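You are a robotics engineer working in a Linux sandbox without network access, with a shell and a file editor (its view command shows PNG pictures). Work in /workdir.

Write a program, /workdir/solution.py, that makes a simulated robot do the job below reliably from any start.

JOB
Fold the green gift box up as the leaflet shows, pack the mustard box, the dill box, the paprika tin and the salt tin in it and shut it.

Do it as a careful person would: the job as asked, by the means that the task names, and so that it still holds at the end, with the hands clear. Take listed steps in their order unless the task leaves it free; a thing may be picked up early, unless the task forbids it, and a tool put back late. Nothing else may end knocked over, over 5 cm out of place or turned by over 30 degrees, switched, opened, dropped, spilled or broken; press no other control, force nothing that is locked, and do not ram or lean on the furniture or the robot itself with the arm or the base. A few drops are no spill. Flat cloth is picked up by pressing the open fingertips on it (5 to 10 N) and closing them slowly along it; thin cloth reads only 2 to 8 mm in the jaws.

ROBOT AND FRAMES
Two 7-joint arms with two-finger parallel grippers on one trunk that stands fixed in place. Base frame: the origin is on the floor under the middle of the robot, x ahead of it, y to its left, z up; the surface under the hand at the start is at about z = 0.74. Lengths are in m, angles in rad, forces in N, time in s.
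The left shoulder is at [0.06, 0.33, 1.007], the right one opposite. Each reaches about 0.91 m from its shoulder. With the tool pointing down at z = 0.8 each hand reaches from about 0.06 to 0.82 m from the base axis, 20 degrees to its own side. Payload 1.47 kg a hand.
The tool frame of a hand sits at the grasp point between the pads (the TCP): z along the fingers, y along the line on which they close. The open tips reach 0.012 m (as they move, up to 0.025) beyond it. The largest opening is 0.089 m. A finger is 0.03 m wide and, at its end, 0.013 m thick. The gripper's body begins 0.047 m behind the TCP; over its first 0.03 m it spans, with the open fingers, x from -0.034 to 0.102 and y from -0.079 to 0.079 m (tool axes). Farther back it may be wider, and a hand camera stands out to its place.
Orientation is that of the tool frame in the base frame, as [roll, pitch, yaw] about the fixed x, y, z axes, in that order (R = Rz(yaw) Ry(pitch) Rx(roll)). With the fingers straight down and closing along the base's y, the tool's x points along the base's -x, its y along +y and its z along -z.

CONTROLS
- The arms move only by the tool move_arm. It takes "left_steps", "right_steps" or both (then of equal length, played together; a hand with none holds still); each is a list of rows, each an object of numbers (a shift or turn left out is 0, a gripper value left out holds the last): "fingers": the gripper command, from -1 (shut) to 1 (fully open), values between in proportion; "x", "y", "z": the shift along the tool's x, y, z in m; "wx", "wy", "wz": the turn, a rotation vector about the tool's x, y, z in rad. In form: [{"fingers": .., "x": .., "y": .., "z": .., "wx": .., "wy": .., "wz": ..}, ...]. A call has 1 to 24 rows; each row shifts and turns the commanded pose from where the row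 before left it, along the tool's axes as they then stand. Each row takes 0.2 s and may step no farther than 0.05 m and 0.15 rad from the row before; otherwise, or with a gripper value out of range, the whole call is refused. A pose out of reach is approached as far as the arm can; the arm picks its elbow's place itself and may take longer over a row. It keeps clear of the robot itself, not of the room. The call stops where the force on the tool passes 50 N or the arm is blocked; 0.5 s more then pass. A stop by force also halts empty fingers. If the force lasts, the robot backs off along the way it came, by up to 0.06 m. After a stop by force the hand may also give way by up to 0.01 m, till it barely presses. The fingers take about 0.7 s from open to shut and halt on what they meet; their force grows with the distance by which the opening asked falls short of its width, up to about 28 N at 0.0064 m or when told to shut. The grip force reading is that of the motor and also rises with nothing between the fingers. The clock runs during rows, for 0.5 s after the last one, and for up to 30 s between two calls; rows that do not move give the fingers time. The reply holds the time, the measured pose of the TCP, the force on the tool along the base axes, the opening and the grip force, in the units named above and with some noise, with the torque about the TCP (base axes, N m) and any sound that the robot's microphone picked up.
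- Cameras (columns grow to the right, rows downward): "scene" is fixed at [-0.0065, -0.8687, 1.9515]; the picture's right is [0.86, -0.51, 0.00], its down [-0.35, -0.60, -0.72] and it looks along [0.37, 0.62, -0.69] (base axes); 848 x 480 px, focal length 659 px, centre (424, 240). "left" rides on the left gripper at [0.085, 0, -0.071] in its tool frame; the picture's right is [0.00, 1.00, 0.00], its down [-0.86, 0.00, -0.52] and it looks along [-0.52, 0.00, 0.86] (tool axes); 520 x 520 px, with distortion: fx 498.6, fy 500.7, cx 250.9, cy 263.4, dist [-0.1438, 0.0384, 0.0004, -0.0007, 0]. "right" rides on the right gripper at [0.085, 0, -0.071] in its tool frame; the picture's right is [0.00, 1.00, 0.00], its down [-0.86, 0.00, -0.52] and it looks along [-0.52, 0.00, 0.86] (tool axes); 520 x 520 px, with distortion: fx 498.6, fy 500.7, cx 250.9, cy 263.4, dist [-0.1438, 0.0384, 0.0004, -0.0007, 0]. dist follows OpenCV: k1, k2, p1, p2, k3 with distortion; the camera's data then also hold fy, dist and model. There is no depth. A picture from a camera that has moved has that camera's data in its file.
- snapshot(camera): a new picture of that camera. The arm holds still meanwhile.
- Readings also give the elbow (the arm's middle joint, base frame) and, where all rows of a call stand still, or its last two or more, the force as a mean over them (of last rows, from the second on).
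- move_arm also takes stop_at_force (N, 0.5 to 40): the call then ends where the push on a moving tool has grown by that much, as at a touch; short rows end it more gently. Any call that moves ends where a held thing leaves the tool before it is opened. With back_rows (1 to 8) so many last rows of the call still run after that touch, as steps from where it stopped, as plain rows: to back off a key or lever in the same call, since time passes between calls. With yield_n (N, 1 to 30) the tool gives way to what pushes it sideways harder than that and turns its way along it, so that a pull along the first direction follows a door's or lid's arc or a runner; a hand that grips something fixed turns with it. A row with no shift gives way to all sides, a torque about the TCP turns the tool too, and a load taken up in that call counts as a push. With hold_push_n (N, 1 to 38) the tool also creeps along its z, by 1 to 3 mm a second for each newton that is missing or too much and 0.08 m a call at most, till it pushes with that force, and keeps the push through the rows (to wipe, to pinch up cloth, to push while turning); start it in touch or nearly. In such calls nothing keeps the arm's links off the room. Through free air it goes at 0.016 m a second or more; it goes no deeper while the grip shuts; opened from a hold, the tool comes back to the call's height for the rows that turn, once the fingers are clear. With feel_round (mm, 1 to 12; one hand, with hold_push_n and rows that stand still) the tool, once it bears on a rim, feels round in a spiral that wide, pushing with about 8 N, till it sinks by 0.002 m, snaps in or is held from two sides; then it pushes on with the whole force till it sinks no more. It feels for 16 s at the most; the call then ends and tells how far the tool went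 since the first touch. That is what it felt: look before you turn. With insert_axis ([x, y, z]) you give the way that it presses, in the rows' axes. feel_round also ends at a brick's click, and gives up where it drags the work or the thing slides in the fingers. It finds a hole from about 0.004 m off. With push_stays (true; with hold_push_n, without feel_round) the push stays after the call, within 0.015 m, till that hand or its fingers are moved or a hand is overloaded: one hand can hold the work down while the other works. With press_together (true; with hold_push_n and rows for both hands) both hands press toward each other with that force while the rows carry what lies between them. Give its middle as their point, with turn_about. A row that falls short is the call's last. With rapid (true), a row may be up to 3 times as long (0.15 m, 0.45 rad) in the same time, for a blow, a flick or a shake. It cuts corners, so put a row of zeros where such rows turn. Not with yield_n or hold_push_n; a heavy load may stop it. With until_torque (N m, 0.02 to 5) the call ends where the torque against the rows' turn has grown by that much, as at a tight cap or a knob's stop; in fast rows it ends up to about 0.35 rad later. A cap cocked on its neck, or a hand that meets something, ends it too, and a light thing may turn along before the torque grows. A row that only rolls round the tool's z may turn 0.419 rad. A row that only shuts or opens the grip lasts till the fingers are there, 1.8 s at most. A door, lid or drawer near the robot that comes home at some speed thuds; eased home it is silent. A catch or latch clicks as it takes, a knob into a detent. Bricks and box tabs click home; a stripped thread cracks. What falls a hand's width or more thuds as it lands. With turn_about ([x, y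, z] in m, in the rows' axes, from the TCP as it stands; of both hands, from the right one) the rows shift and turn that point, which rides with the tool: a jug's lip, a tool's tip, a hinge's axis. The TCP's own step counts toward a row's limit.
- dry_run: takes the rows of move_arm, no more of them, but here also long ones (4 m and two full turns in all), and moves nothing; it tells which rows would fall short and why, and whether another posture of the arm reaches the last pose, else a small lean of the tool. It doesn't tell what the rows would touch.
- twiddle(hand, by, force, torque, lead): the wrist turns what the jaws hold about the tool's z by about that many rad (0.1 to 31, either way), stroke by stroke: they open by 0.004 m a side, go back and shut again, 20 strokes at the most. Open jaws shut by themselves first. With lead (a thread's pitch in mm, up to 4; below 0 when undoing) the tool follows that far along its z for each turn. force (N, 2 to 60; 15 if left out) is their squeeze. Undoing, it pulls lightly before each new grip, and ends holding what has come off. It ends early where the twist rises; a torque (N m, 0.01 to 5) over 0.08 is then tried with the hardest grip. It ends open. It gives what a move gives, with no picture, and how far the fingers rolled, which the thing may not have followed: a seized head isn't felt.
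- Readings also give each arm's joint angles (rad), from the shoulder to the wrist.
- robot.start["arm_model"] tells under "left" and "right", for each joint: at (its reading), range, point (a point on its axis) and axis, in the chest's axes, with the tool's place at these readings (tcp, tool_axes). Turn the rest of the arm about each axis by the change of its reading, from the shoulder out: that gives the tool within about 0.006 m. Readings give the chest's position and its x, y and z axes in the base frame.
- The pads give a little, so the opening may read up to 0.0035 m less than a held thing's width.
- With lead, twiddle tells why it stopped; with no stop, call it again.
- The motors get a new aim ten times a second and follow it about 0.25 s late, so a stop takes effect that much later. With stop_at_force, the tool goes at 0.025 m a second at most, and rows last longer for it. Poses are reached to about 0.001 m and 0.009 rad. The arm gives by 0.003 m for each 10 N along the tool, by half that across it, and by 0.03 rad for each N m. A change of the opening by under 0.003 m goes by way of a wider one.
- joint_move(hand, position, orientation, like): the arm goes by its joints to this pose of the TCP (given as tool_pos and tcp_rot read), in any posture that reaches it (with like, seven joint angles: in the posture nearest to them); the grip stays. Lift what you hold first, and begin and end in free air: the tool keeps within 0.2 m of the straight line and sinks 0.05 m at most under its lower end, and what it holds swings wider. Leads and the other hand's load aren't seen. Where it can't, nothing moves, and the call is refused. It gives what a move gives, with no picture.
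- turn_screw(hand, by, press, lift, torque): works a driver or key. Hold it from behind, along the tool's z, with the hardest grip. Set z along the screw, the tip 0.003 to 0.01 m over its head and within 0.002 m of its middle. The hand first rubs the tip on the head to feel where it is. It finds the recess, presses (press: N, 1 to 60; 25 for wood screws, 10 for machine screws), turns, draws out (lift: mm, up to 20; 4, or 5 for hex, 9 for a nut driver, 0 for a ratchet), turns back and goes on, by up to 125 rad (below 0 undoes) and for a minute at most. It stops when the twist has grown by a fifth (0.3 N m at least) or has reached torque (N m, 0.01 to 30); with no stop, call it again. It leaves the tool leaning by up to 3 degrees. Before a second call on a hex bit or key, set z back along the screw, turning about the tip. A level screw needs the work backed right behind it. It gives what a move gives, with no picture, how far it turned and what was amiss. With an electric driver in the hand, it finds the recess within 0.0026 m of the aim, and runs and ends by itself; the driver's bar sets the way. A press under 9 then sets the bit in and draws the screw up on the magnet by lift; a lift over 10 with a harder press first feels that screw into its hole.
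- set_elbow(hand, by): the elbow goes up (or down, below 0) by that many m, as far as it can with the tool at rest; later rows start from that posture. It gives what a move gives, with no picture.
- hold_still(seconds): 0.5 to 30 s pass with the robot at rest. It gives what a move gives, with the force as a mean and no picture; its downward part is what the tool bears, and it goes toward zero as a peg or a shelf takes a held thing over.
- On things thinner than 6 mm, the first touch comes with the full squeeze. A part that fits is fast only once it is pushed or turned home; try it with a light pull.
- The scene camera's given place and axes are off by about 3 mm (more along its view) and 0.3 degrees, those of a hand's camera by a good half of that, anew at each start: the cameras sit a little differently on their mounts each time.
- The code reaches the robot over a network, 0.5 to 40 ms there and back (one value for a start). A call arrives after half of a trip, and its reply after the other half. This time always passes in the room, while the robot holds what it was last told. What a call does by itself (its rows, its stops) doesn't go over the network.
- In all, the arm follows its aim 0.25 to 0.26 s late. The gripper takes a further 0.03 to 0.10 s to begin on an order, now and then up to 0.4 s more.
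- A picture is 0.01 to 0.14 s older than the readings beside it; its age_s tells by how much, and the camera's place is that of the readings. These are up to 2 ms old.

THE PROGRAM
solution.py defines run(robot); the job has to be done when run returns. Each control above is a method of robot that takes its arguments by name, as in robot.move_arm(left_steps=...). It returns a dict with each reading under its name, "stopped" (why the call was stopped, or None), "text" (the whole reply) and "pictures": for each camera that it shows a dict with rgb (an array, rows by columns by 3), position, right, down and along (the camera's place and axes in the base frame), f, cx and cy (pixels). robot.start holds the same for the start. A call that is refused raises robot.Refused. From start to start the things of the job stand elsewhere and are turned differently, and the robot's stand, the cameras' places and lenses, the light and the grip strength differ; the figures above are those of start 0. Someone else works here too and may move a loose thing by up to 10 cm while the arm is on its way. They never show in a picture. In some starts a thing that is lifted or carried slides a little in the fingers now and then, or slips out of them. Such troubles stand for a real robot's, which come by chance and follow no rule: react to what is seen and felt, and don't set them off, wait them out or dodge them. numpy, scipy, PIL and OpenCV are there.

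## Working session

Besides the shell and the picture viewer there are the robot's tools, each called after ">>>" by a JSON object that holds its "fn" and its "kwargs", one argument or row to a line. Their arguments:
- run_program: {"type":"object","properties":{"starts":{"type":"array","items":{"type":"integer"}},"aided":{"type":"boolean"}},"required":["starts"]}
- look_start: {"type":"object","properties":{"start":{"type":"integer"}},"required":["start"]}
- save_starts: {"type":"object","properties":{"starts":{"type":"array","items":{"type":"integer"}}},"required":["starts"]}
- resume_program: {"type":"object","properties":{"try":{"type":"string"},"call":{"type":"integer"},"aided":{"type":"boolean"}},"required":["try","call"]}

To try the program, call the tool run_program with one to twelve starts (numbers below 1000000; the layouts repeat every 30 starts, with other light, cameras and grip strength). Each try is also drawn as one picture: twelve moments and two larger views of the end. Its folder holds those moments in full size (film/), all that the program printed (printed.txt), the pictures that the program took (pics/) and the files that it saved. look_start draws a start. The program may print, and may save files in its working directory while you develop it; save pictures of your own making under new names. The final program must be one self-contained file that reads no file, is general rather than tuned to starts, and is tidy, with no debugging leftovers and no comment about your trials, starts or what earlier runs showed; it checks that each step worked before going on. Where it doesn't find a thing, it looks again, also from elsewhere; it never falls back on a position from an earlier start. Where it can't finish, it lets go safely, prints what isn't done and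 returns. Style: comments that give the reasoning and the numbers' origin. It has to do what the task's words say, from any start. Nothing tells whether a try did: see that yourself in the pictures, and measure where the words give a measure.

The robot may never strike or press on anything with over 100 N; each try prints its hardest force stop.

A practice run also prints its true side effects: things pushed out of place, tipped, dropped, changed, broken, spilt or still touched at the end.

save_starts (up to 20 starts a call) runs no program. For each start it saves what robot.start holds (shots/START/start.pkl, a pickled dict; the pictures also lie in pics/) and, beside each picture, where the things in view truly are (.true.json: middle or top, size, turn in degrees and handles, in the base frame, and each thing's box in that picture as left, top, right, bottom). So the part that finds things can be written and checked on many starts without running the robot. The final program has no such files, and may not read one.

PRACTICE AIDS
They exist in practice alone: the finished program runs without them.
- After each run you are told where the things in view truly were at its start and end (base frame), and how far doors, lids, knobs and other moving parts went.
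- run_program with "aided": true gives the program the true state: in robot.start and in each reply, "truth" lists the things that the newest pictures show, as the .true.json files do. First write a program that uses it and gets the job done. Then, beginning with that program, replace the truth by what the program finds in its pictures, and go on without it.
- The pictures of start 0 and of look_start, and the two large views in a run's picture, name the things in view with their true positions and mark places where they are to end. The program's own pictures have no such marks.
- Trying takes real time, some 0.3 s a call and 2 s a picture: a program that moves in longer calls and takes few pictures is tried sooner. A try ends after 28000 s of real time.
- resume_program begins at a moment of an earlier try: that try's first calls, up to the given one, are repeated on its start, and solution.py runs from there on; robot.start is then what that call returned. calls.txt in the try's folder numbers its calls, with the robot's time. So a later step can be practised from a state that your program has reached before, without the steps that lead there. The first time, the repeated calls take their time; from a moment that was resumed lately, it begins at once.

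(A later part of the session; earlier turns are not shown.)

```bash
cd /workdir; sed -n 1,380p src/e_steps.py
```

```text
# ---------------------------------------------------------------------------
# The steps of the job.
#
# A crease springs back by 20 degrees at least, and keeps about 0.59 of the
# angle at which it has been held for a few seconds. Whatever is to stay upright
# by itself is therefore bent to 150 degrees or more.
# ---------------------------------------------------------------------------

PAD = 7.5           # thickness of a fingertip
FACE = 15.0         # half the width of a finger
HAND_AT = {-1: "left", 1: "right"}


def on_arc(radius, angle, outside=0.0):
    """(away from the box, up) from a crease, for a point of its flap, `outside` mm off the middle layer."""
    return radius * cos(angle) + outside * sin(angle), CARD / 2 + radius * sin(angle) - outside * cos(angle)


def holder_pose(box, u, v, towards, lean, camera=1):
    """Shut fingers standing on the floor with their lowest edge at (u, v), the wrist leaning away."""
    towards = unit([*towards, 0])
    return box.pose((u, v, CARD), leaning(towards, lean), camera * towards, 0, (camera * FACE, 0))


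class Flap:
    """Poses of fingers that work on a flap of the floor from outside, with their flat side."""

    def __init__(self, box, outwards, length, opening=0, along=0.0, camera=1):
        self.box, self.outwards, self.length, self.opening, self.camera = box, outwards, length, opening, camera
        self.crease = outwards * [HALF_U, HALF_V, 0] + along * np.cross(UP, outwards)
        self.inwards = box.R @ -outwards

    def finger(self, out, w, lean=0):
        """The fingers' leading edge `out` mm from the crease and w mm above the table."""
        return self.box.pose(self.crease + out * self.outwards + w * UP, leaning(self.outwards, lean),
                             -self.camera * self.outwards, self.opening, (self.camera * FACE, 0))

    def beside(self, w):
        return self.finger(self.length + 8, w)

    def on(self, radius, angle, lean=0):
        return self.finger(*on_arc(radius, angle, CARD / 2), lean)


class Step:
    """A step of the job, done chiefly by the hand on one side of the box (1: right, -1: left)."""

    yaws = (-90, -105, -75, -120, -60)      # headings of the box to choose from; at -90 its front faces the robot
    margin = 15                             # mm between card and tray
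    least = {}                              # the angles that these creases have at least once the step is done
    disturbed = ()                          # other creases that it may change
    tilt = 0                                # how far from the side they are looked at

    def __init__(self, scene, side):
        self.scene, self.arms, self.side = scene, scene.arms, side

    @property
    def hand(self):
        return HAND_AT[self.side]

    @property
    def box(self):
        return self.scene.box

    def paths(self, box):
        """(hand, poses): the farthest poses of each stretch of the work, by which a place for it is chosen."""
        raise NotImplementedError

    def act(self):
        raise NotImplementedError

    def done(self):
        self.scene.survey(self.hand, [*self.least, *self.disturbed], self.tilt)
        return all(self.box.folds.get(crease, 0) >= angle for crease, angle in self.least.items())

    def suits(self, box, strain, spare):
        """Whether the step can be done with the box there, with that many mm to spare."""
        return (box.x - self.scene.edge >= 60 + spare and self.scene.tray_gap(box) >= self.margin + spare
                and all(self.scene.effort(hand, poses) <= strain for hand, poses in self.paths(box)))

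    def expect(self, folds):
        self.scene.box = self.box.folded(folds)

    def pinch(self, hand):
        """Shuts the fingers on a single layer of card, which reads 3 mm."""
        if not 1.5 < self.arms.grip(hand, 0) < 8:
            raise Failed(f"the {hand} hand has missed the card")

    def floor_holder(self, box):
        """The other hand, standing on the half of the floor that is farther from this side."""
        return holder_pose(box, -50 * self.side, -12, (-self.side, -1), 20, -1)

    def hold_down(self, pose, force):
        hand = OTHER[self.hand]
        if hand not in self.arms.holding:
            self.scene.let_go()
            self.scene.reach(hand, shifted(pose, 2 * UP))
            self.arms.hold_down(hand, force)

    def press_down_to(self, goal, newtons):
        """The arm gives by up to 1 mm a newton: aims lower till the hand is at the goal's height."""
        arms, hand = self.arms, self.hand
        for _ in range(12):
            short = arms.pose(hand).p[2] - goal.p[2]
            if short < 2:
                break
            spare = newtons - arms.force(hand)[2]
            arms.move(hand, [shifted(arms.aim[hand], -UP * np.clip(0.5 * spare, 0, min(short, 4)))] * 3)
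        arms.wait(6)

    def find_edge(self, flap, newtons, twist=0):
        """Sets the fingertips on the table beside the flap's 3 mm edge and pushes on that edge."""
        arms, hand = self.arms, self.hand
        above, below = (swung(flap.beside(w), np.zeros(3), UP, twist) for w in (5, -6))
        arms.move(hand, [above], 15)
        if not arms.touch(hand, below):     # the flap juts out over the table's edge
            arms.move(hand, [shifted(arms.aim[hand], UP * (TABLE + 0.5 - arms.tip(hand)[2]))])
        arms.push(hand, [arms.aim[hand]] * 7, 3 * flap.inwards, in_touch=False)
        arms.push(hand, [arms.aim[hand]] * 5, newtons * flap.inwards)

    def get_under(self, flap, newtons):
        """Gets the open fingers under a flap that lies flat on the table.

        Friction lifts its edge, but a fingertip never gets lower on that edge than where it began.
        So one finger lifts the edge while the other stays low and then takes it over."""
        arms, hand, twist = self.arms, self.hand, 5
        self.find_edge(flap, newtons, twist)
        corner, tip = flap.opening / 2 + PAD, tip_length(flap.opening)
        first, second = vec(FACE, corner, tip), vec(FACE, -corner, tip - 13)
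        tilt = math.degrees(math.asin(13 / (2 * corner)))

        def push(path):
            arms.push(hand, path, newtons * flap.inwards)

        push([shifted(swung(arms.aim[hand], first, -flap.inwards, tilt * k / 4), 4 * k * UP) for k in range(1, 5)])
        level = swung(arms.aim[hand], first, UP, -twist)
        twisted = swung(level, second, UP, -twist)
        push([level, twisted, twisted] + [swung(twisted, second, flap.inwards, tilt * k / 3) for k in range(1, 4)])
        level = swung(arms.aim[hand], second, UP, twist)
        push([shifted(swung(level, second, np.cross(flap.inwards, UP), lean), lift * UP)
              for lift, lean in ((0, 0), (5, 8), (9, 16), (12, 24), (15, 32), (18, 40))])
        arms.move(hand, [flap.finger(flap.length - 18, 28, 48), flap.finger(flap.length - 30, 31, 55)], 6)


class RaiseFront(Step):
    """Done wherever the blank lies, for only a raised wall gives a good hold to slide it by."""

    name = "raise the front wall"
    least = {"front": 78}
    disturbed = (("front ear", -1), ("front ear", 1))

    def suits(self, box, strain, spare):
        return True

    def plan(self):
        """The working hand's side, its flap while it lifts the wall and while it creases it, and the pose
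        of the hand that holds the floor down behind the wall; or None.

        While the wall is lifted the hands are in line, or the blank would turn. For creasing they need more room."""
        box, scene = self.box, self.scene
        swept = [block for angle in (90, 120, 150) for block in card_blocks(box.folded({"front": angle}), ("front", *self.disturbed))]

        def rated(hand, poses):
            """The effort that the poses take, and the room."""
            chain, effort = self.arms.chains[hand], scene.effort(hand, poses)
            if effort > DOABLE:
                return math.inf, None
            return effort, np.vstack([chain.balls(q, 0) for q in chain.follow(poses)])

        @functools.cache
        def working(hand, lift_u, crease_u, camera):
            lift, crease = (Flap(box, -V, WALL, 0, u, camera) for u in (lift_u, crease_u))
            return lift, crease, *rated(hand, [lift.beside(60), lift.beside(0), lift.on(46, 100), crease.finger(-62, 28)])

        @functools.cache
        def holding(hand, u, azimuth, lean, camera):
            pose = holder_pose(box, u, 35, (cos(azimuth), sin(azimuth)), lean, camera)
            if gap_to_blocks(hand_balls(pose), swept) < 3:
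                return pose, math.inf, None
            return pose, *rated(hand, [backed(pose, 50), pose])

        azimuths = (-30, -15, *range(0, 181, 30), 195, 210)
        stands = itertools.product((-75, -60, -40, 40, 60, 75), azimuths, (25, 32, 40, 50), (1, -1))
        best, least = None, math.inf
        works = list(itertools.product(OTHER, (-45, -25, 25, 45), (-40, 40), (-1, 1)))    # clear of the thumb notch
        for stand, (hand, lift_u, crease_u, camera) in itertools.product(sorted(stands, key=lambda stand: stand[2]), works):
            if abs(stand[0] - lift_u) > 50:
                continue
            lift, crease, effort, worker = working(hand, lift_u, crease_u, camera)
            cost = effort + stand[2] / 25 + abs(stand[0] - lift_u) / 100 + abs(stand[0] - crease_u) / 200
            if cost < least:
                pose, effort, holder = holding(OTHER[hand], *stand)
                uncrossed = SIDE_OF[hand] * (crease.finger(0, 0).p - backed(pose, 250).p)[1] > -40
                if cost + effort < least and uncrossed and gap_between(worker, holder) > 10:
                    best, least = (-SIDE_OF[hand], lift, crease, pose), cost + effort
        return best

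    def drag_nearer(self):
        """Presses the open fingers on the blank and drags it to where the farther shoulder is nearest."""
        scene, arms, box = self.scene, self.arms, self.box
        places = (box.at(box.x + x, box.y + y, box.yaw) for x, y in itertools.product(range(-90, 91, 10), repeat=2))
        places = sorted(places, key=lambda place: max(np.linalg.norm(place.origin - chain.shoulder) for chain in arms.chains.values()))
        goal = next((place for place in places if place.x > scene.edge + 70 and scene.tray_gap(place) > 15), box)
        way = goal.origin - box.origin
        poses = [box.pose((0, 20, CARD + 2), -UP, x, 70) for x in (U, V, -U, -V)]
        effort, hand, pose = min(((scene.effort(hand, [pose, shifted(pose, way)]), hand, pose) for hand in OTHER for pose in poses),
                                 key=lambda choice: choice[0])
        if effort == math.inf or goal is box:
            raise Failed("the hands cannot both get at the blank")
        scene.reach(hand, pose)
        arms.push(hand, [arms.aim[hand]] * 6, -12 * UP)
        arms.push(hand, [shifted(arms.aim[hand], way * k / 12) for k in range(1, 13)], -12 * UP)
        scene.box = goal
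        scene.withdraw(hand)
        scene.survey(hand)

    def lift_edge(self, flap, angles, newtons):
        """Takes the edge along its arc by friction, pushing it towards the crease all the while."""
        arms, hand = self.arms, self.hand

        def spoke(a):
            return flap.length * (UP * sin(a) - flap.inwards * cos(a))

        for a0, a1 in zip(angles, angles[1:]):
            path = [shifted(arms.aim[hand], spoke(a) - spoke(a0)) for a in np.linspace(a0, a1, 5)[1:]]
            arms.push(hand, path, -newtons * unit(spoke((a0 + a1) / 2)))
            if arms.force(hand) @ flap.inwards > -0.3 * newtons:
                raise Failed("the front wall's edge has slipped off the fingers")

    def act(self):
        self.scene.let_go()
        for _ in range(4):
            if plan := self.plan():
                break
            self.drag_nearer()
        else:
            raise Failed("the blank does not let itself be dragged into reach")
        self.side, flap, crease, holder = plan
        arms, hand, angle = self.arms, self.hand, self.box.folds.get("front", 0)
        # The table's friction (0.45) alone would barely bear the push on the edge, so the holder pulls against it.
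        self.hold_down(holder, -30 * UP - 6 * flap.inwards)
        self.scene.reach(hand, flap.beside(12))
        if angle < 6:
            # The first stroke leaves the edge 8 mm up, so that the second can begin from below it.
            self.find_edge(flap, 13)
            self.lift_edge(flap, (0, 12, 28), 13)
            arms.move(hand, [flap.finger(WALL + 3, 24)], 10)
        if angle < 30:
            arms.move(hand, [flap.finger(WALL + 4, 2.5)], 10)
            arms.push(hand, [arms.aim[hand]] * 5, 3 * flap.inwards, in_touch=False)
            arms.push(hand, [arms.aim[hand]] * 3, 9 * flap.inwards)
            self.lift_edge(flap, max(angle, 8) + vec(6, 22, 38), 9)
        arms.move(hand, [flap.finger(25, 36), flap.finger(0, 44), flap.on(46, 100), crease.on(48, 120), crease.on(50, 135)], 8)
        # Beyond 135 degrees the ears bear on the side flaps and have to bend: the tips press on the top edge.
        arms.move(hand, [crease.finger(-52, 38), crease.finger(-62, 28)], 6)
        self.press_down_to(crease.finger(-62, 33), 22)
        arms.move(hand, [crease.finger(-62, 50), crease.finger(-56, 70), crease.finger(-30, 110)], 12)
        self.expect({"front": 87, **dict.fromkeys(self.disturbed, -16)})
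        self.scene.busy.discard(hand)
        self.scene.let_go()


class LiftBack(Step):
    """Back wall, lid and tuck flap come up in one piece, as their creases are still stiff."""

    name = "lift the back wall"
    yaws = (0, 15, -15, 30, -30)    # the hand leans far out over the tuck flap, which it can only do at its own side
    least = {"back": 25}

    def flap(self, box):
        return Flap(box, V, TUCK_V - HALF_V, 46)

    def holder(self, box):
        return holder_pose(box, 0, -5, (0, -1), 25)

    def paths(self, box):
        flap = self.flap(box)
        return [("right", [self.holder(box)]),
                ("left", [flap.beside(0), flap.on(195, 8, 55), flap.on(195, 95, 55), flap.on(260, 38, 55)])]

    def act(self):
        arms, flap = self.arms, self.flap(self.box)
        self.hold_down(self.holder(self.box), -22 * UP)
        self.scene.reach("left", flap.beside(12))
        self.get_under(flap, 4)
        arms.move("left", [flap.on(195, a, 55) for a in range(15, 96, 10)], 25)
        arms.move("left", [flap.on(200, a, 55) for a in (80, 65, 50, 38)] + [flap.on(260, 38, 55)], 35)
        self.expect({"back": 40})
        self.scene.busy.discard("left")
        self.scene.let_go()


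class CreaseBack(Step):
    """The hand takes the lid and folds the back wall far forward with it. The lid is kept upright
    meanwhile, so it leans back afterwards and leaves the box open."""

    name = "crease the back wall"
    yaws = LiftBack.yaws
    drift = 26              # the box is drawn forward this far, or wall and lid would lock against each other
    margin = 15 + drift
    least = {"back": 80}
    disturbed = ("lid", ("back ear", -1), ("back ear", 1))
    tilt = 30

    def grip(self, box, wall, lid, ahead=0, opening=0):
        """The fingers over the tuck flap and on to the lid, for these slopes of back wall and lid."""
        out, w = on_arc(WALL, wall)
        along = vec(0, cos(lid), sin(lid))
        # The gripper's body begins 47 mm behind the TCP; it stays 4 mm off the tuck's edge.
        point = vec(0, HALF_V + out - ahead, w) + along * (LID + TUCK - 43)
        return Pose(box.to_base(point), box.R @ axes(-along, U), opening)

    def paths(self, box):
        return [("left", [backed(self.grip(box, 40, 40), 70), self.grip(box, 125, 130, 24), self.grip(box, 158, 95, 26)])]

    def act(self):
        arms, box, wall = self.arms, self.box, self.box.folds["back"]
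        lid = wall + box.folds.get("lid", 0)

        def walk(*way):
            arms.move("left", [self.grip(box, *place) for place in way], 15, holding=True)

        self.scene.reach("left", self.grip(box, wall, lid, opening=70), 70)
        self.pinch("left")
        walk(*np.linspace((wall, lid), (90, 90), 5)[1:])
        walk((102, 108, 12), (115, 122, 20), (125, 130, 24), (133, 128, 26))
        walk((141, 115, 26), (150, 102, 26), (158, 95, 26))
        self.scene.box = box.at(*box.to_base(-self.drift * V)[:2], box.yaw)
        self.press_down_to(shifted(self.grip(box, 159, 95, 26), -4 * UP), 32)
        walk(*((wall, lid, self.drift) for wall, lid in ((148, 95), (135, 95), (120, 90), (105, 82), (94, 72))))
        arms.grip("left", 89)
        self.scene.withdraw("left")
        self.scene.box = box.at(*box.to_base(-14 * V)[:2], box.yaw)
        self.expect({"back": 92, "lid": -32, ("back ear", -1): -42, ("back ear", 1): -42})


class FoldEars(Step):
    """The hand comes from the side. One finger sweeps the ear in and on towards its wall, while the
    other backs that wall from outside."""

    def __init__(self, scene, side):
        super().__init__(scene, side)
        self.name = f"fold in the {self.hand} ears"
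        self.least = {("front ear", side): 55, ("back ear", side): 55}

    def pose(self, box, end, u, inside, opening=38):
        """Astride the plane of the front (end -1) or back wall (end 1), the inner pad `inside` mm within it."""
        v = end * (HALF_V - inside + opening / 2)
        return box.pose((self.side * u, v, 22), leaning(self.side * U, 62), UP, opening)

    def paths(self, box):
        poses = [backed(self.pose(box, -1, 124, -58), 45), self.pose(box, -1, 70, 28),
                 backed(self.pose(box, 1, 124, -58), 45), self.pose(box, 1, 70, 28)]
        return [(OTHER[self.hand], [self.floor_holder(box)]), (self.hand, poses)]

    def act(self):
        arms, hand = self.arms, self.hand
        self.hold_down(self.floor_holder(self.box), -22 * UP)
        for end, wall in ((-1, "front"), (1, "back")):
            def way(*places):
                return [self.pose(self.box, end, *place) for place in places]

            start = self.pose(self.box, end, 124, -58)
            if hand in self.scene.busy:
                arms.move(hand, [backed(start, 45), start], 30)
            else:
                self.scene.reach(hand, start, 45)
            arms.move(hand, way((124, -42), (132, -28), (138, -12), (138, 10), (128, 24), (112, 30),
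                                (95, 30), (70, 28), (70, 23, 29), (70, 17.5, 19)), 8)
            arms.wait(2.5)
            arms.move(hand, way((112, 17.5, 19)), 12)
            self.expect({(wall + " ear", self.side): 87})
            # That has dragged the wall outwards, where the ear's corner would block the side wall: it is nudged back.
            arms.move(hand, way((115, -25, 19), (85, -25, 19), (85, -12, 19)), 15)
            arms.move(hand, way((85, -6, 19)) * 3, 3)
            arms.move(hand, way((85, -20, 19)) + [backed(self.pose(self.box, end, 124, -20, 19), 45)], 20)
        self.scene.busy.discard(hand)
```

```bash
cd /workdir; sed -n 380,720p src/e_steps.py; cat src/f_job.py
```

```text
class LiftSide(Step):
    def __init__(self, scene, side):
        super().__init__(scene, side)
        self.name = f"lift the {self.hand} side wall"
        self.least = {("outer", side): 30}

    def flap(self, box):
        return Flap(box, self.side * U, FLAP_U + 3 - HALF_U, 46)      # its tabs stand out by 3 mm

    def paths(self, box):
        flap = self.flap(box)
        return [(OTHER[self.hand], [self.floor_holder(box)]),
                (self.hand, [flap.beside(0), flap.on(100, 15, 55), flap.on(100, 94, 55), flap.on(160, 38, 55)])]

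    def act(self):
        arms, hand, flap = self.arms, self.hand, self.flap(self.box)
        self.hold_down(self.floor_holder(self.box), -22 * UP)
        self.scene.reach(hand, flap.beside(12))
        self.get_under(flap, 5)
        arms.move(hand, [flap.on(100, a, 55) for a in (25, 38, 50, 62, 74, 85, 94)], 12)
        arms.move(hand, [flap.on(100, a, 55) for a in (75, 55, 38)] + [flap.on(160, 38, 55)], 25)
        self.expect({("outer", self.side): 50})
        self.scene.busy.discard(hand)


class RollSide(Step):
    """One finger pushes the flap over the ears and down inside, while the other backs the outer
    wall; then they pinch the two walls together and the tabs click into the floor."""

    def __init__(self, scene, side):
        super().__init__(scene, side)
        self.name = f"roll the {self.hand} side wall over the ears"
        self.least = {("outer", side): 80, ("strip", side): 60, ("inner", side): 60}

    def pose(self, box, u, w, lean=20, opening=56):
        """Astride the side wall, with the edge of the inner pad at (u, w); v keeps the camera off the lid."""
        across = self.side * U * cos(lean) - UP * sin(lean)
        return box.pose(vec(self.side * u, -22, w) + across * opening / 2, leaning(self.side * U, lean), V, opening)

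    def paths(self, box):
        poses = [backed(self.pose(box, 215, 78), 60), self.pose(box, 48, 58, 17, 59), self.pose(box, 90, 27, -2, 11),
                 self.pose(box, 93, 110, 0, 0)]
        return [(OTHER[self.hand], [self.floor_holder(box)]), (self.hand, poses)]

    def act(self):
        arms, hand, box, clicks = self.arms, self.hand, self.box, self.arms.clicks
        self.hold_down(self.floor_holder(box), -22 * UP)
        self.scene.reach(hand, self.pose(box, 215, 78), 60)
        over = [(160, 85), (108, 88), (72, 92), (54, 80), (48, 65, 20, 62)]
        arms.move(hand, [self.pose(box, *place) for place in over], 10)
        # The inner pad follows the inner wall's arc, as a finger that slid along it would curl.
        down = [(48, 58, 17, 59), (49, 51, 14, 55), (52, 43, 10, 51), (57, 35, 7, 46), (63, 29, 3, 40), (70, 24, 0, 33),
                (76, 22, -1, 27), (82, 23, -2, 21), (86, 25, -2, 16), (90, 27, -2, 11), (90, 27, -2, 11)]
        poses = [self.pose(box, *place) for place in down]
        # The fingers answer a row sooner than the arm does.
        arms.move(hand, [pose._replace(opening=last.opening) for pose, last in zip(poses, poses[:1] + poses)], 15)
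        arms.grip(hand, 0)
        arms.grip(hand, 50)
        self.expect(dict.fromkeys(self.least, 90))
        self.scene.withdraw(hand, 70)
        if arms.clicks == clicks and self.done():
            # The wall stands, but its tabs rest on the floor beside their slots: a push on its top sends them in.
            self.scene.reach(hand, self.pose(self.box, 93, 70, 0, 0))
            for newtons in (12, 20):
                if arms.clicks == clicks:
                    arms.push(hand, [arms.aim[hand]] * 8, -newtons * UP)
            self.scene.withdraw(hand)


class Pack(Step):
    """The lid's wings will reach down along both sides, so the spices go in the middle: the two
    boxes side by side, and a tin on each."""

    # (lean, way of the camera in the box). With the camera towards the lid, the hand has to lean away from it.
    HOLDS = ((18, 1), (0, -1), (-12, -1), (28, 1))

    def __init__(self, scene, spice, side):
        super().__init__(scene, 1)
        self.name, self.spice_name, self.spice = f"pack the {spice}", spice, SPICES[spice]
        self.slot = vec(33 * side, 2, CARD + SPICE_HEIGHT * (1.5 if self.spice.round else 0.5))
        # Down at the floor, the outer finger's knuckle clears the side wall only if the hand tilts inwards.
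        self.inwards = 0 if self.spice.round else -12 * side

    def grip(self, middle, heading, lean, opening):
        """The fingers astride the spice with the camera towards the heading, their lowest corner 5 mm above
        its foot. They lean about the line on which they close, so the pads lie flat all the same."""
        x = vec(cos(heading), sin(heading), 0)
        R = axes(leaning(-x, lean), x)
        tip = middle + UP * (5 - SPICE_HEIGHT / 2 + FACE * abs(sin(lean)))
        return Pose(tip - R[:, 2] * tip_length(self.spice.width), R, opening)

    def set_down(self, box, lean, camera):
        middle = box.to_base(self.slot)
        pose = self.grip(middle, box.yaw + 90 * camera, lean, self.spice.width)
        return swung(pose, pose.R.T @ (middle - pose.p), box.R @ V, self.inwards)

    def paths(self, box):
        pose = self.set_down(box, *self.HOLDS[0])
        return [("right", [pose, shifted(pose, 85 * UP), self.grip(box.to_base((-60, 0, 90)), box.yaw + 90, 18, 46)])]

    def gap(self, pose):
        """How far a hand that reaches for the spice keeps from all else."""
        scene, h, t = self.scene, pose.opening / 2, tip_length(pose.opening)
        tips = np.array([(*(pose.p + pose.R @ (x, s * (h + 6), t - 6)), 6) for x in (-9, 9) for s in (-1, 1)])
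        spices = [Block(vec(x, y, TABLE), turn(UP, yaw), vec(*SPICES[name].outline.max(0), SPICE_TOP - TABLE))
                  for name, (x, y, yaw) in scene.spices.items() if name != self.spice_name]
        walls = card_blocks(self.box, [name for name in PANELS if name != "floor"])
        return min(gap_between(tips, scene.rim()), gap_to_blocks(tips, spices + walls),
                   gap_to_blocks(hand_balls(pose), walls + scene.obstacles()[:1]))

    def plan(self):
        """The easiest way to take the spice such that it can be put down level: (pose, lean, camera)."""
        scene, chain = self.scene, self.arms.chains["right"]
        x, y, yaw = scene.spices[self.spice_name]
        ways = []
        for lean, camera in self.HOLDS:
            effort = scene.effort("right", [self.set_down(self.box, lean, camera)])
            for heading in range(0, 360, 20) if self.spice.round else (yaw, yaw + 180):
                pose = self.grip(vec(x, y, SPICE_TOP - SPICE_HEIGHT / 2), heading, lean, self.spice.width + 18)
                gap = self.gap(pose)
                q = chain.solve(pose) if gap > -3 and effort < math.inf else None
                if q is not None:
                    ways.append((effort + chain.strain(q) + 0.1 * max(0, 6 - gap) + 0.01 * abs(lean), pose, lean, camera))
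        if not ways:
            raise Failed(f"the {self.spice_name} cannot be got at")
        return min(ways, key=lambda way: way[0])[1:]

    def take(self):
        scene, arms, name = self.scene, self.arms, self.spice_name
        for _ in range(4):
            if name not in scene.spices:
                scene.find_spices([name], arms.tip("right")[:2])
            thought = scene.spices[name]
            pose, lean, camera = self.plan()
            scene.go("right", backed(pose, 65))
            # A last look from close by, as the spice may have been moved meanwhile.
            seen = search_spice(scene.picture("right"), self.spice, SPICE_TOP, thought, 25)
            if seen is None:
                del scene.spices[name]
                continue
            scene.spices[name] = seen
            if np.linalg.norm((seen - thought)[:2]) < 8 and (self.spice.round or abs(sin(seen[2] - thought[2])) < sin(8)):
                break
        else:
            raise Failed(f"the {name} does not stay where it was seen")
        pose = shifted(pose, (seen - thought) * [1, 1, 0])
        if not self.spice.round:
            pose = swung(pose, vec(0, 0, tip_length(self.spice.width)), UP, wrap(2 * (seen[2] - thought[2])) / 2)
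        scene.busy.add("right")
        arms.move("right", [backed(pose, 30)], 25)
        arms.move("right", [pose], 10)
        del scene.spices[name]
        if abs(arms.grip("right", 0) - self.spice.width) > 4:
            raise Failed(f"the {name} is not in the fingers")
        return lean, camera

    def act(self):
        scene, arms = self.scene, self.arms
        lean, camera = self.take()
        taken_at = arms.aim["right"]._replace(opening=0)
        pose = self.set_down(self.box, lean, camera)._replace(opening=0)
        # It is carried with its foot just 15 mm above the walls, so that it would not fall far.
        lifted = shifted(taken_at, 75 * UP)
        arms.move("right", [lifted], 20, holding=True)
        scene.go("right", shifted(pose, UP * (88 - self.slot[2])), holding=True)
        if box_moved(scene.picture("right"), self.box):
            scene.go("right", lifted, holding=True)
            self.put_down(taken_at)
            raise Failed("the box is no longer where it was")
        self.put_down(pose)

    def put_down(self, pose):
        arms = self.arms
        arms.move("right", [shifted(pose, 12 * UP)], 20, holding=True)
        arms.touch("right", shifted(pose, -6 * UP))
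        arms.grip("right", self.spice.width + 9)
        arms.move("right", [shifted(arms.aim["right"], by * UP) for by in (20, 85)], 20)
        self.scene.busy.discard("right")

    def done(self):
        picture = self.scene.survey("right")
        slot = self.box.to_base(self.slot)
        return search_spice(picture, self.spice, slot[2] + SPICE_HEIGHT / 2, slot, 12) is not None


def on_lid(slope, along, inside=0.0, tuck=None):
    """A point `along` the lid from its hinge or, with the tuck flap's angle, along that from its crease."""
    point = vec(0, HALF_V, CARD / 2 + WALL)
    if tuck is not None:
        point, slope = on_lid(slope, LID), slope + tuck
    return point + along * vec(0, cos(slope), sin(slope)) + inside * vec(0, -sin(slope), cos(slope))


class BendLidFlaps(Step):
    """The box is too light to be worked against, so one hand always holds the lid while the other bends."""

    name = "bend the lid's wings and tuck flap"
    yaws = (-90, -97, -83)
    least = {("wing", -1): 80, ("wing", 1): 80, "tuck": 40}
    disturbed = ("lid",)
    tilt = 30

    def at_wing(self, box, side, slope, past, inside, opening):
        """The hand comes from the side, astride the lid's plane, its tips `past` mm beyond the wing's
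        crease; the inner pad is `inside` mm before that plane."""
        along = vec(0, cos(slope), sin(slope))
        point = on_lid(slope, 66, inside - opening / 2) + side * U * (WING_U + past)
        return box.pose(point, -side * U * cos(15) - along * sin(15), -along, opening)

    def at_tuck(self, box, angle, off=0):
        """Shut fingers behind the tuck flap of the upright lid."""
        point = on_lid(90, 42, -CARD / 2 - off, angle) - 15 * U
        return box.pose(point, leaning(-V, 0.7 * max(0, angle - 70)), V, 0, (-FACE, 0))

    def paths(self, box):
        right = [backed(self.at_wing(box, 1, 58, -12, 30, 60), 75), self.at_wing(box, 1, 90, -25, 28, 38),
                 self.at_wing(box, 1, 130, -25, 5, 7), backed(self.at_wing(box, 1, 103, -25, 62, 89), 110)]
        left = [backed(self.at_wing(box, -1, 90, 38, -22, 38), 40), self.at_wing(box, -1, 90, -25, 28, 38)]
        return [("right", right), ("left", left), ("left", [backed(self.at_tuck(box, 0, 12), 50), self.at_tuck(box, 110)])]

    def fold_wing(self, side):
        """Ends with wing and lid pinched together, so that this hand now holds the lid."""
        hand = HAND_AT[side]
        way = [(38, -22, 38), (38, 10, 38), (30, 24, 38), (15, 30, 38), (0, 30, 38), (-25, 28, 38), (-25, 23, 29),
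               (-25, 17.5, 19), (-25, 9.5, 11)]
        poses = [self.at_wing(self.box, side, 90, *place) for place in way]
        self.scene.reach(hand, poses[0], 40)
        self.arms.move(hand, poses[1:], 8)
        self.arms.move(hand, [self.holding_lid(side, 90)] * 2)
        self.expect({("wing", side): 172})

    def holding_lid(self, side, slope):
        return self.at_wing(self.box, side, slope, -25, 5, 7)._replace(opening=0)

    def leave_lid(self, side, slope):
        """Only the inner finger opens, and far enough for the wing to spring back past it."""
        hand = HAND_AT[side]
        self.arms.move(hand, [self.at_wing(self.box, side, slope, -25, inside, opening)
                              for inside, opening in ((16, 20), (32, 42), (48, 66), (62, 89))], 20)
        self.expect({("wing", side): 104})
        self.scene.withdraw(hand, 110)

    def act(self):
        scene, arms, box = self.scene, self.arms, self.box
        wall = box.folds["back"]
        slope = wall + box.folds["lid"]
        scene.reach("right", self.at_wing(box, 1, slope, -12, 30, 60), 75)
        self.pinch("right")
        arms.move("right", [self.at_wing(box, 1, a, -12, 0, 0) for a in np.linspace(slope, 90, 5)], 15, holding=True)
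        self.expect({"lid": 90 - wall})
        self.fold_wing(-1)
        arms.grip("right", 38)
        scene.withdraw("right", 85)
        self.fold_wing(1)
        self.leave_lid(-1, 90)
        # The tuck flap is bent no further than needed: its spring against the front wall keeps the lid shut.
        scene.reach("left", self.at_tuck(box, 0, 12))
        arms.move("left", [self.at_tuck(box, a) for a in range(0, 111, 10)], 10)
        arms.wait(4)
        arms.move("left", [self.at_tuck(box, a) for a in (90, 70, 50, 35)], 20)
        self.expect({"tuck": 60})
        scene.withdraw("left", 90)
        scene.park("left")
        # A bow forward takes the backward set out of the lid's hinge.
        arms.move("right", [self.holding_lid(1, a) for a in range(90, 131, 10)], 15, holding=True)
        arms.wait(4)
        arms.move("right", [self.holding_lid(1, a) for a in (120, 110, 103)], 15, holding=True)
        self.expect({"lid": 97 - wall})
        self.leave_lid(1, 103)


class ShutLid(Step):
    """The front finger curls the tuck flap in behind the front wall, and the back finger then presses
    the lid down. The other hand stands behind the box, which would else slide away."""

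    name = "shut the lid"
    yaws = BendLidFlaps.yaws
    least = {"lid": 84, "tuck": 80, ("wing", -1): 80, ("wing", 1): 80}
    tilt = 30
    along = 0       # both hands work this far to the right of the middle, where that is easier to reach

    def backstop(self, box, off=0):
        towards = U * cos(25) + V * sin(25)
        return box.pose((self.along, HALF_V + 2 + off, 40), leaning(towards, 45), np.cross(UP, towards), 0, (-FACE, 0))

    def astride(self, box, point, lean, opening, finger):
        """The fingers close along v and lean to the front; the edge of the front (-1) or back (1) pad is at the point."""
        across = V * cos(lean) + UP * sin(lean)
        return box.pose(point + self.along * U - finger * across * opening / 2, leaning(-V, lean), -U, opening)

    def on_tuck(self, box, slope, tuck, lean, off=0):
        return self.astride(box, on_lid(slope, 30, -CARD / 2 - off, tuck), lean, 56, -1)

    def on_top(self, box, slope, lean=0, opening=89):
        return self.astride(box, on_lid(slope, 62, -CARD / 2), lean, opening, 1)

    def paths(self, box):
        poses = [backed(self.on_tuck(box, 97, 60, 0, 12), 50), self.on_tuck(box, 158, 113, 25), self.on_top(box, 180)]
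        return [(OTHER[self.hand], [backed(self.backstop(box, 8), 50), self.backstop(box)]), (self.hand, poses)]

    def suits(self, box, strain, spare):
        for most, self.along in itertools.product(sorted({EASY, strain}), (0, 30, 55)):
            if super().suits(box, most, spare):
                return True
        return False

    def act(self):
        scene, arms, box, hand, other = self.scene, self.arms, self.box, self.hand, OTHER[self.hand]
        slope, tuck = box.folds["back"] + box.folds["lid"], box.folds["tuck"]
        scene.reach(other, self.backstop(box, 8))
        arms.move(other, [self.backstop(box)])
        scene.reach(hand, self.on_tuck(box, slope, tuck, 0, 12))
        way = ((slope + 3, tuck + 3, 0), (120, 78, 0), (128, 87, 4), (135, 97, 8), (141, 107, 14), (146, 116, 20),
               (150, 120, 25), (154, 118, 25), (158, 113, 25))
        arms.move(hand, [self.on_tuck(box, *place) for place in way], 7)
        way = ((158, 22, 56), (159, 14, 68), (160, 6, 80), (163,), (169,), (175,))
        arms.move(hand, [self.on_top(box, *place) for place in way], 8)
        arms.touch(hand, self.on_top(box, 184), 6)
        self.expect({"lid": 90, "tuck": 89})
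        scene.withdraw(hand, 80)
        arms.move(other, [self.backstop(box, 8), backed(self.backstop(box, 8), 50)])
        scene.busy.discard(other)


# ---------------------------------------------------------------------------
# The job: each step is given a place where both hands can do it, is done, is
# checked, and is tried again if need be.
# ---------------------------------------------------------------------------

def best_place(scene, steps):
    """The box at the place that suits the first step, and as many as may be of those after it."""
    def suited(box):
        return len(list(itertools.takewhile(lambda step: step.suits(box, EASY, 10), steps)))

    # The box stays near the table's edge and in the middle between the arms, as far as the tray allows.
    yaws = steps[0].yaws
    places = sorted(itertools.product((95, 75), range(60, 400, 20), yaws),
                    key=lambda place: abs(place[1] - 140) + 6 * abs(place[2] - yaws[0]) - 2 * place[0])
    boxes = [scene.box.at(scene.edge + x, y, scene.box.yaw + wrap(yaw - scene.box.yaw)) for x, y, yaw in places]
    best, most = None, 0
    for box in boxes:
        count = suited(box)
        if count > most:
            best, most = box, count
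        if most == len(steps):
            break
    best = best or next((box for box in boxes if steps[0].suits(box, DOABLE, 5)), None)
    if best is None:
        raise Failed("there is no place on the table where the hands can do it")
    return best


def way_round_tray(scene, goal):
    """The box at short intervals on its way to the goal. It is turned as far to the left of the goal as needed."""
    least = min(12, scene.tray_gap(scene.box) - 1)
    for y in np.arange(goal.y, 460, 20):
        way = [scene.box]
        for place in (vec(goal.x, y, scene.box.yaw), vec(goal.x, y, goal.yaw), vec(goal.x, goal.y, goal.yaw)):
            start = vec(way[-1].x, way[-1].y, way[-1].yaw)
            n = math.ceil(max(abs(place[2] - start[2]) / 6, np.linalg.norm((place - start)[:2]) / 20))
            way += [goal.at(*between) for between in np.linspace(start, place, n + 1)[1:]]
        if min(map(scene.tray_gap, way)) >= least:
            return way
    raise Failed("there is no way for the box past the tray")


def slide_box(scene, steps):
    """Takes the box by its front wall and slides it to a place that suits the next steps."""
    def grips(camera):
        return [box.pose((0, -HALF_V, 30), -UP, camera * U, 0) for box in way]

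    scene.let_go()
    way = way_round_tray(scene, best_place(scene, steps))
    effort, hand, camera = min((scene.effort(hand, grips(camera)), hand, camera) for hand in OTHER for camera in (-1, 1))
    if effort == math.inf:
        raise Failed("neither hand can slide the box to its place")
    scene.reach(hand, grips(camera)[0]._replace(opening=45), 60)
    steps[0].pinch(hand)
    scene.arms.move(hand, grips(camera), holding=True)
    scene.box = way[-1]
    scene.arms.grip(hand, 45)
    scene.withdraw(hand)
    scene.survey(hand)


def carry_out(scene, steps):
    """Does the first of the steps."""
    step, trouble = steps[0], None
    for _ in range(4):
        try:
            if not step.suits(scene.box, DOABLE, 0):
                slide_box(scene, steps)
                if not step.suits(scene.box, DOABLE, 0):
                    raise Failed("the box has not come to lie where it was to")
            step.act()
            trouble = Failed("it did not come out as it should")
        except Failed as failure:
            trouble = failure
            scene.let_go()
        if step.done():
            return
    raise trouble


def run(robot):
    scene = Scene(robot)
    steps = [RaiseFront(scene, 1), LiftBack(scene, -1), CreaseBack(scene, -1), FoldEars(scene, -1), FoldEars(scene, 1),
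             LiftSide(scene, 1), RollSide(scene, 1), LiftSide(scene, -1), RollSide(scene, -1),
             *(Pack(scene, name, side) for name, side in zip(SPICES, (-1, 1, -1, 1))),
             BendLidFlaps(scene, 1), ShutLid(scene, -1)]
    try:
        scene.find_blank()
        scene.find_tray()
        while steps:
            carry_out(scene, steps)
            steps.pop(0)
        print("The box is folded, packed and shut.")
    except (Failed, robot.Refused) as trouble:
        print(f"Stopped, as {trouble}. Not done: {', '.join(step.name for step in steps)}.")
    try:
        scene.let_go()
        for hand in OTHER:
            scene.park(hand)
    except (Failed, robot.Refused) as trouble:
        print(f"The hands are not quite out of the way, as {trouble}.")
```

```bash
cd /workdir; cat src/z_dev.py; cat dev/mk.sh dev/sum.sh
```

```text
import os, time, sys, pickle
np.set_printoptions(precision=1, suppress=True, linewidth=170)
START = int(os.getcwd().split('start')[-1]) if 'start' in os.getcwd() else -1
SUBSTITUTE = True
def log(*a):
    with open('log.txt', 'a') as f: f.write(' '.join(map(str, a)) + '\n')
NAMES = {'front wall': 'front', 'back wall': 'back', 'lid': 'lid', 'tuck flap': 'tuck'}
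for s_, n_ in ((-1, 'left'), (1, 'right')):
    for a_, b_ in (('front ear', 'front ear'), ('back ear', 'back ear'), ('lid wing', 'wing'), ('outer wall', 'outer'), ('wall top', 'strip'), ('inner wall', 'inner')):
        NAMES[n_ + ' ' + a_] = (b_, s_)
SHORT = {v: ''.join(w[0] for w in k.split()) for k, v in NAMES.items()}
TRUE_NAME = {v: k for k, v in NAMES.items()}
I_ = lambda v: ','.join('%d' % round(float(x)) for x in v)
class Spy:
    """passes calls on, collects truth"""
    def __init__(s, robot):
        s.r = robot; s.start = dict(robot.start); s.Refused = robot.Refused; s.truth = {}; s.n = 0; s.seen = {}; s.lines = set(); s.kept = []
        for k, v in FIXED.items(): s.start.setdefault(k, v)
        s.take(robot.start); s.scene = None; s.places = {}
    def take(s, r):
        s.fresh = []
        for t in r.get('truth', []):
            n = t['name'].replace('green gift box ', ''); s.truth[n] = t; s.fresh.append(n)
        for line in r.get('text', '').split('\n'):
            if not re.match(r'(t|chest \w+|(left|right)_(tool_pos|tcp_rot|ft_force|wrist_torque|opening|gripper_force|joint angles|elbow|mean force)):', line) and line.strip():
                key = re.sub(r'[-\d.]+', '', line)
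                if key not in s.lines or 'heard' in line or 'reach' in line:
                    s.lines.add(key); log('   TEXT', line[:160])
        if r.get('stopped') and 'as was asked' not in r['stopped']: log('   STOP', r['stopped'][:100])
        return r
    def changes(s):
        T = s.truth; out = []
        for n in T:
            if 'now' in T[n] and n in NAMES and abs(T[n]['now'] - s.seen.get(n, 0)) >= 0.9:
                s.seen[n] = T[n]['now']; out.append('%s=%.0f' % (SHORT[NAMES[n]], s.seen[n]))
            if n in SPICES and 'centre' in T[n]:
                p = 1000 * np.array(T[n]['centre'])
                if np.abs(p - s.places.setdefault(n, p)).max() > 2.5:
                    s.places[n] = p; out.append('%s@%s/%.0f' % (n[0], I_(s.scene.box.from_base(p)), T[n].get('tilt', 0)))
        return ' '.join(out)
    def true_place(s):
        b = s.truth.get('green gift box')
        return None if not b else vec(1000 * b['centre'][0], 1000 * b['centre'][1], b['yaw'])
    def off(s, B):
        p = s.true_place()
        return '' if p is None or B is None else 'box ' + I_([*B.from_base([*p[:2], TABLE])[:2], wrap(p[2] - B.yaw), s.truth['green gift box'].get('tilt', 0)])
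    def __getattr__(s, name):
        def f(**kw):
            s.n += 1
            r = s.take(getattr(s.r, name)(**kw))
            chain, fr = [], sys._getframe(1)
            while fr:
                chain.append(fr); fr = fr.f_back
            names = [c.f_code.co_name for c in chain]
            via = [n for n in names if n not in ('call', 'send', 'f', 'survey_', 'carry_out', 'carry_out_', 'run', 'run_', 'done_', 'act_', '<module>')][:3]
            line = next((c.f_lineno for c in chain if c.f_code.co_name in ('act', 'slide_box')), 0)
            B = s.scene.box if s.scene and s.scene.box else Box(0, 0, 0)
            if name == 'snapshot':
                log('%d snap %s %s' % (s.n, kw['camera'], '<'.join(via[1:])), s.changes())
            else:
                h = 'left' if 'left_steps' in kw else 'right' if 'right_steps' in kw else s.hand
                s.hand = h
                R = Rotation.from_euler('xyz', r[h + '_tcp_rot']).as_matrix(); o = 1000 * r[h + '_opening']
                tip = 1000 * np.array(r[h + '_tool_pos']) + R[:, 2] * tip_length(min(o, 89))
                log('%d t%.0f %s:%d %s' % (s.n, r['t'], '<'.join(via[:2]), line, h[0]), I_(B.from_base(tip)), 'F', I_(np.array(r[h + '_ft_force']) @ B.R), 'o%.0f' % o,
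                    'H%.0f' % r[OTHER[h] + '_ft_force'][2], s.off(B), s.changes())
            return r
        return f
    hand = "left"; step = None
def state_of(scene):
    B = scene.box
    return dict(box=B and (B.x, B.y, B.yaw, dict(B.folds)), edge=scene.edge, tray=scene.tray, spices=dict(scene.spices), shifts=dict(scene.shifts), busy=set(scene.busy))
_init, _picture, _survey, _carry_out, _run, _find_blank, _find_tray, _best_place = Scene.__init__, Scene.picture, Scene.survey, carry_out, run, Scene.find_blank, Scene.find_tray, best_place
def init_(s, robot):
    _init(s, robot); robot.scene = s
Scene.__init__ = init_
def picture_(s, camera):
    spy = s.arms.robot; p = _picture(s, camera); names = []; fr = sys._getframe(1)
    while fr: names.append(fr.f_code.co_name); fr = fr.f_back
    spy.kept.append(dict(n=spy.n, camera=camera, balls=np.vstack([s.arms.balls(h) for h in OTHER]), state=state_of(s), truth=dict(spy.truth), fresh=list(spy.fresh), via=names[:6], step=getattr(spy, 'step', None)))
    pickle.dump(spy.kept, open('kept.pkl', 'wb'))
    return p
Scene.picture = picture_
def survey_(s, hand, creases=(), *a, **k):
    spy = s.arms.robot; t = time.process_time(); before = s.box; failure = None
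    try: p = _survey(s, hand, creases, *a, **k)
    except Failed as e:
        if not (SUBSTITUTE and spy.truth): raise
        failure = e; p = s.picture(hand)
    spy.kept[-1]['creases'] = list(creases); spy.kept[-1]['result'] = state_of(s)['box']
    true = {c: spy.truth[TRUE_NAME[c]]['now'] for c in creases if TRUE_NAME[c] in spy.fresh}
    log('SURVEY', I_([s.box.x, s.box.y, s.box.yaw]), spy.off(s.box), ' '.join('%s=%.0f(%s)' % (SHORT[c], s.box.folds.get(c, 0), '%.0f' % true[c] if c in true else '?') for c in creases), 'cpu%.1f' % (time.process_time() - t))
    if SUBSTITUTE and spy.truth:
        place = spy.true_place(); wrong = {c: a for c, a in true.items() if abs(a - s.box.folds.get(c, 0)) > 15}
        if failure or wrong or np.linalg.norm(place[:2] - (s.box.x, s.box.y)) > 6:
            log('VISION-ERR', failure, wrong)
            s.box = before.at(place[0], place[1], before.yaw + wrap(place[2] - before.yaw)).folded(true)
    return p
Scene.survey = survey_
def find_blank_(s):
    _find_blank(s); log('BLANK', I_([s.box.x, s.box.y, s.box.yaw]), s.arms.robot.off(s.box), 'edge', s.edge, s.shifts['left'], s.shifts['right'], 'cpu%.0f' % time.process_time())
Scene.find_blank = find_blank_
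def find_tray_(s):
    _find_tray(s); T = s.arms.robot.truth
    log('TRAY', s.tray, *(n[0] + ' ' + (I_(p[:2] - 1000 * np.array(T[n]['centre'][:2])) if n in T else I_(p)) for n, p in s.spices.items()), 'cpu%.0f' % time.process_time())
Scene.find_tray = find_tray_
def best_place(scene, steps):
    t = time.process_time(); b = _best_place(scene, steps); log('PLACE', I_([b.x, b.y, b.yaw]), 'cpu%.1f' % (time.process_time() - t)); return b
def carry_out(scene, steps):
    spy = scene.arms.robot; spy.step = steps[0].name
    log('STEP', steps[0].name, 'call', spy.n, 'cpu%.0f' % time.process_time())
    spy.__dict__.setdefault('states', {})[spy.n] = dict(state_of(scene), left=len(steps), holding=dict(scene.arms.holding)); pickle.dump(spy.states, open('states.pkl', 'wb'))
    return _carry_out(scene, steps)
def failed_init(s, m):
    Exception.__init__(s, m)
    if 'come out' not in m: log('FAILED', m)
Failed.__init__ = failed_init
def run(robot):
    spy = Spy(robot)
    try: (experiment if 'experiment' in globals() else _run)(spy)
    finally: log('END cpu%.0f' % time.process_time())
#!/bin/bash
# mk.sh experiment.py : dev build
cd /workdir; cat src/[a-h]_*.py src/y_fixed.py src/z_dev.py $1 > solution.py; python -c "import ast;ast.parse(open('solution.py').read())"; date +%T
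#!/bin/bash
# sum.sh RUN START : the outline of a try's log
grep -E "^(STEP|PLACE|SURVEY|FAILED|END|BLANK|TRAY|VISION)|STOP|heard" /workdir/runs/$1_start$2/log.txt | grep -v "held thing" | cut -c1-${3:-125} | sed 's/ cpu[0-9.]*$//'
```

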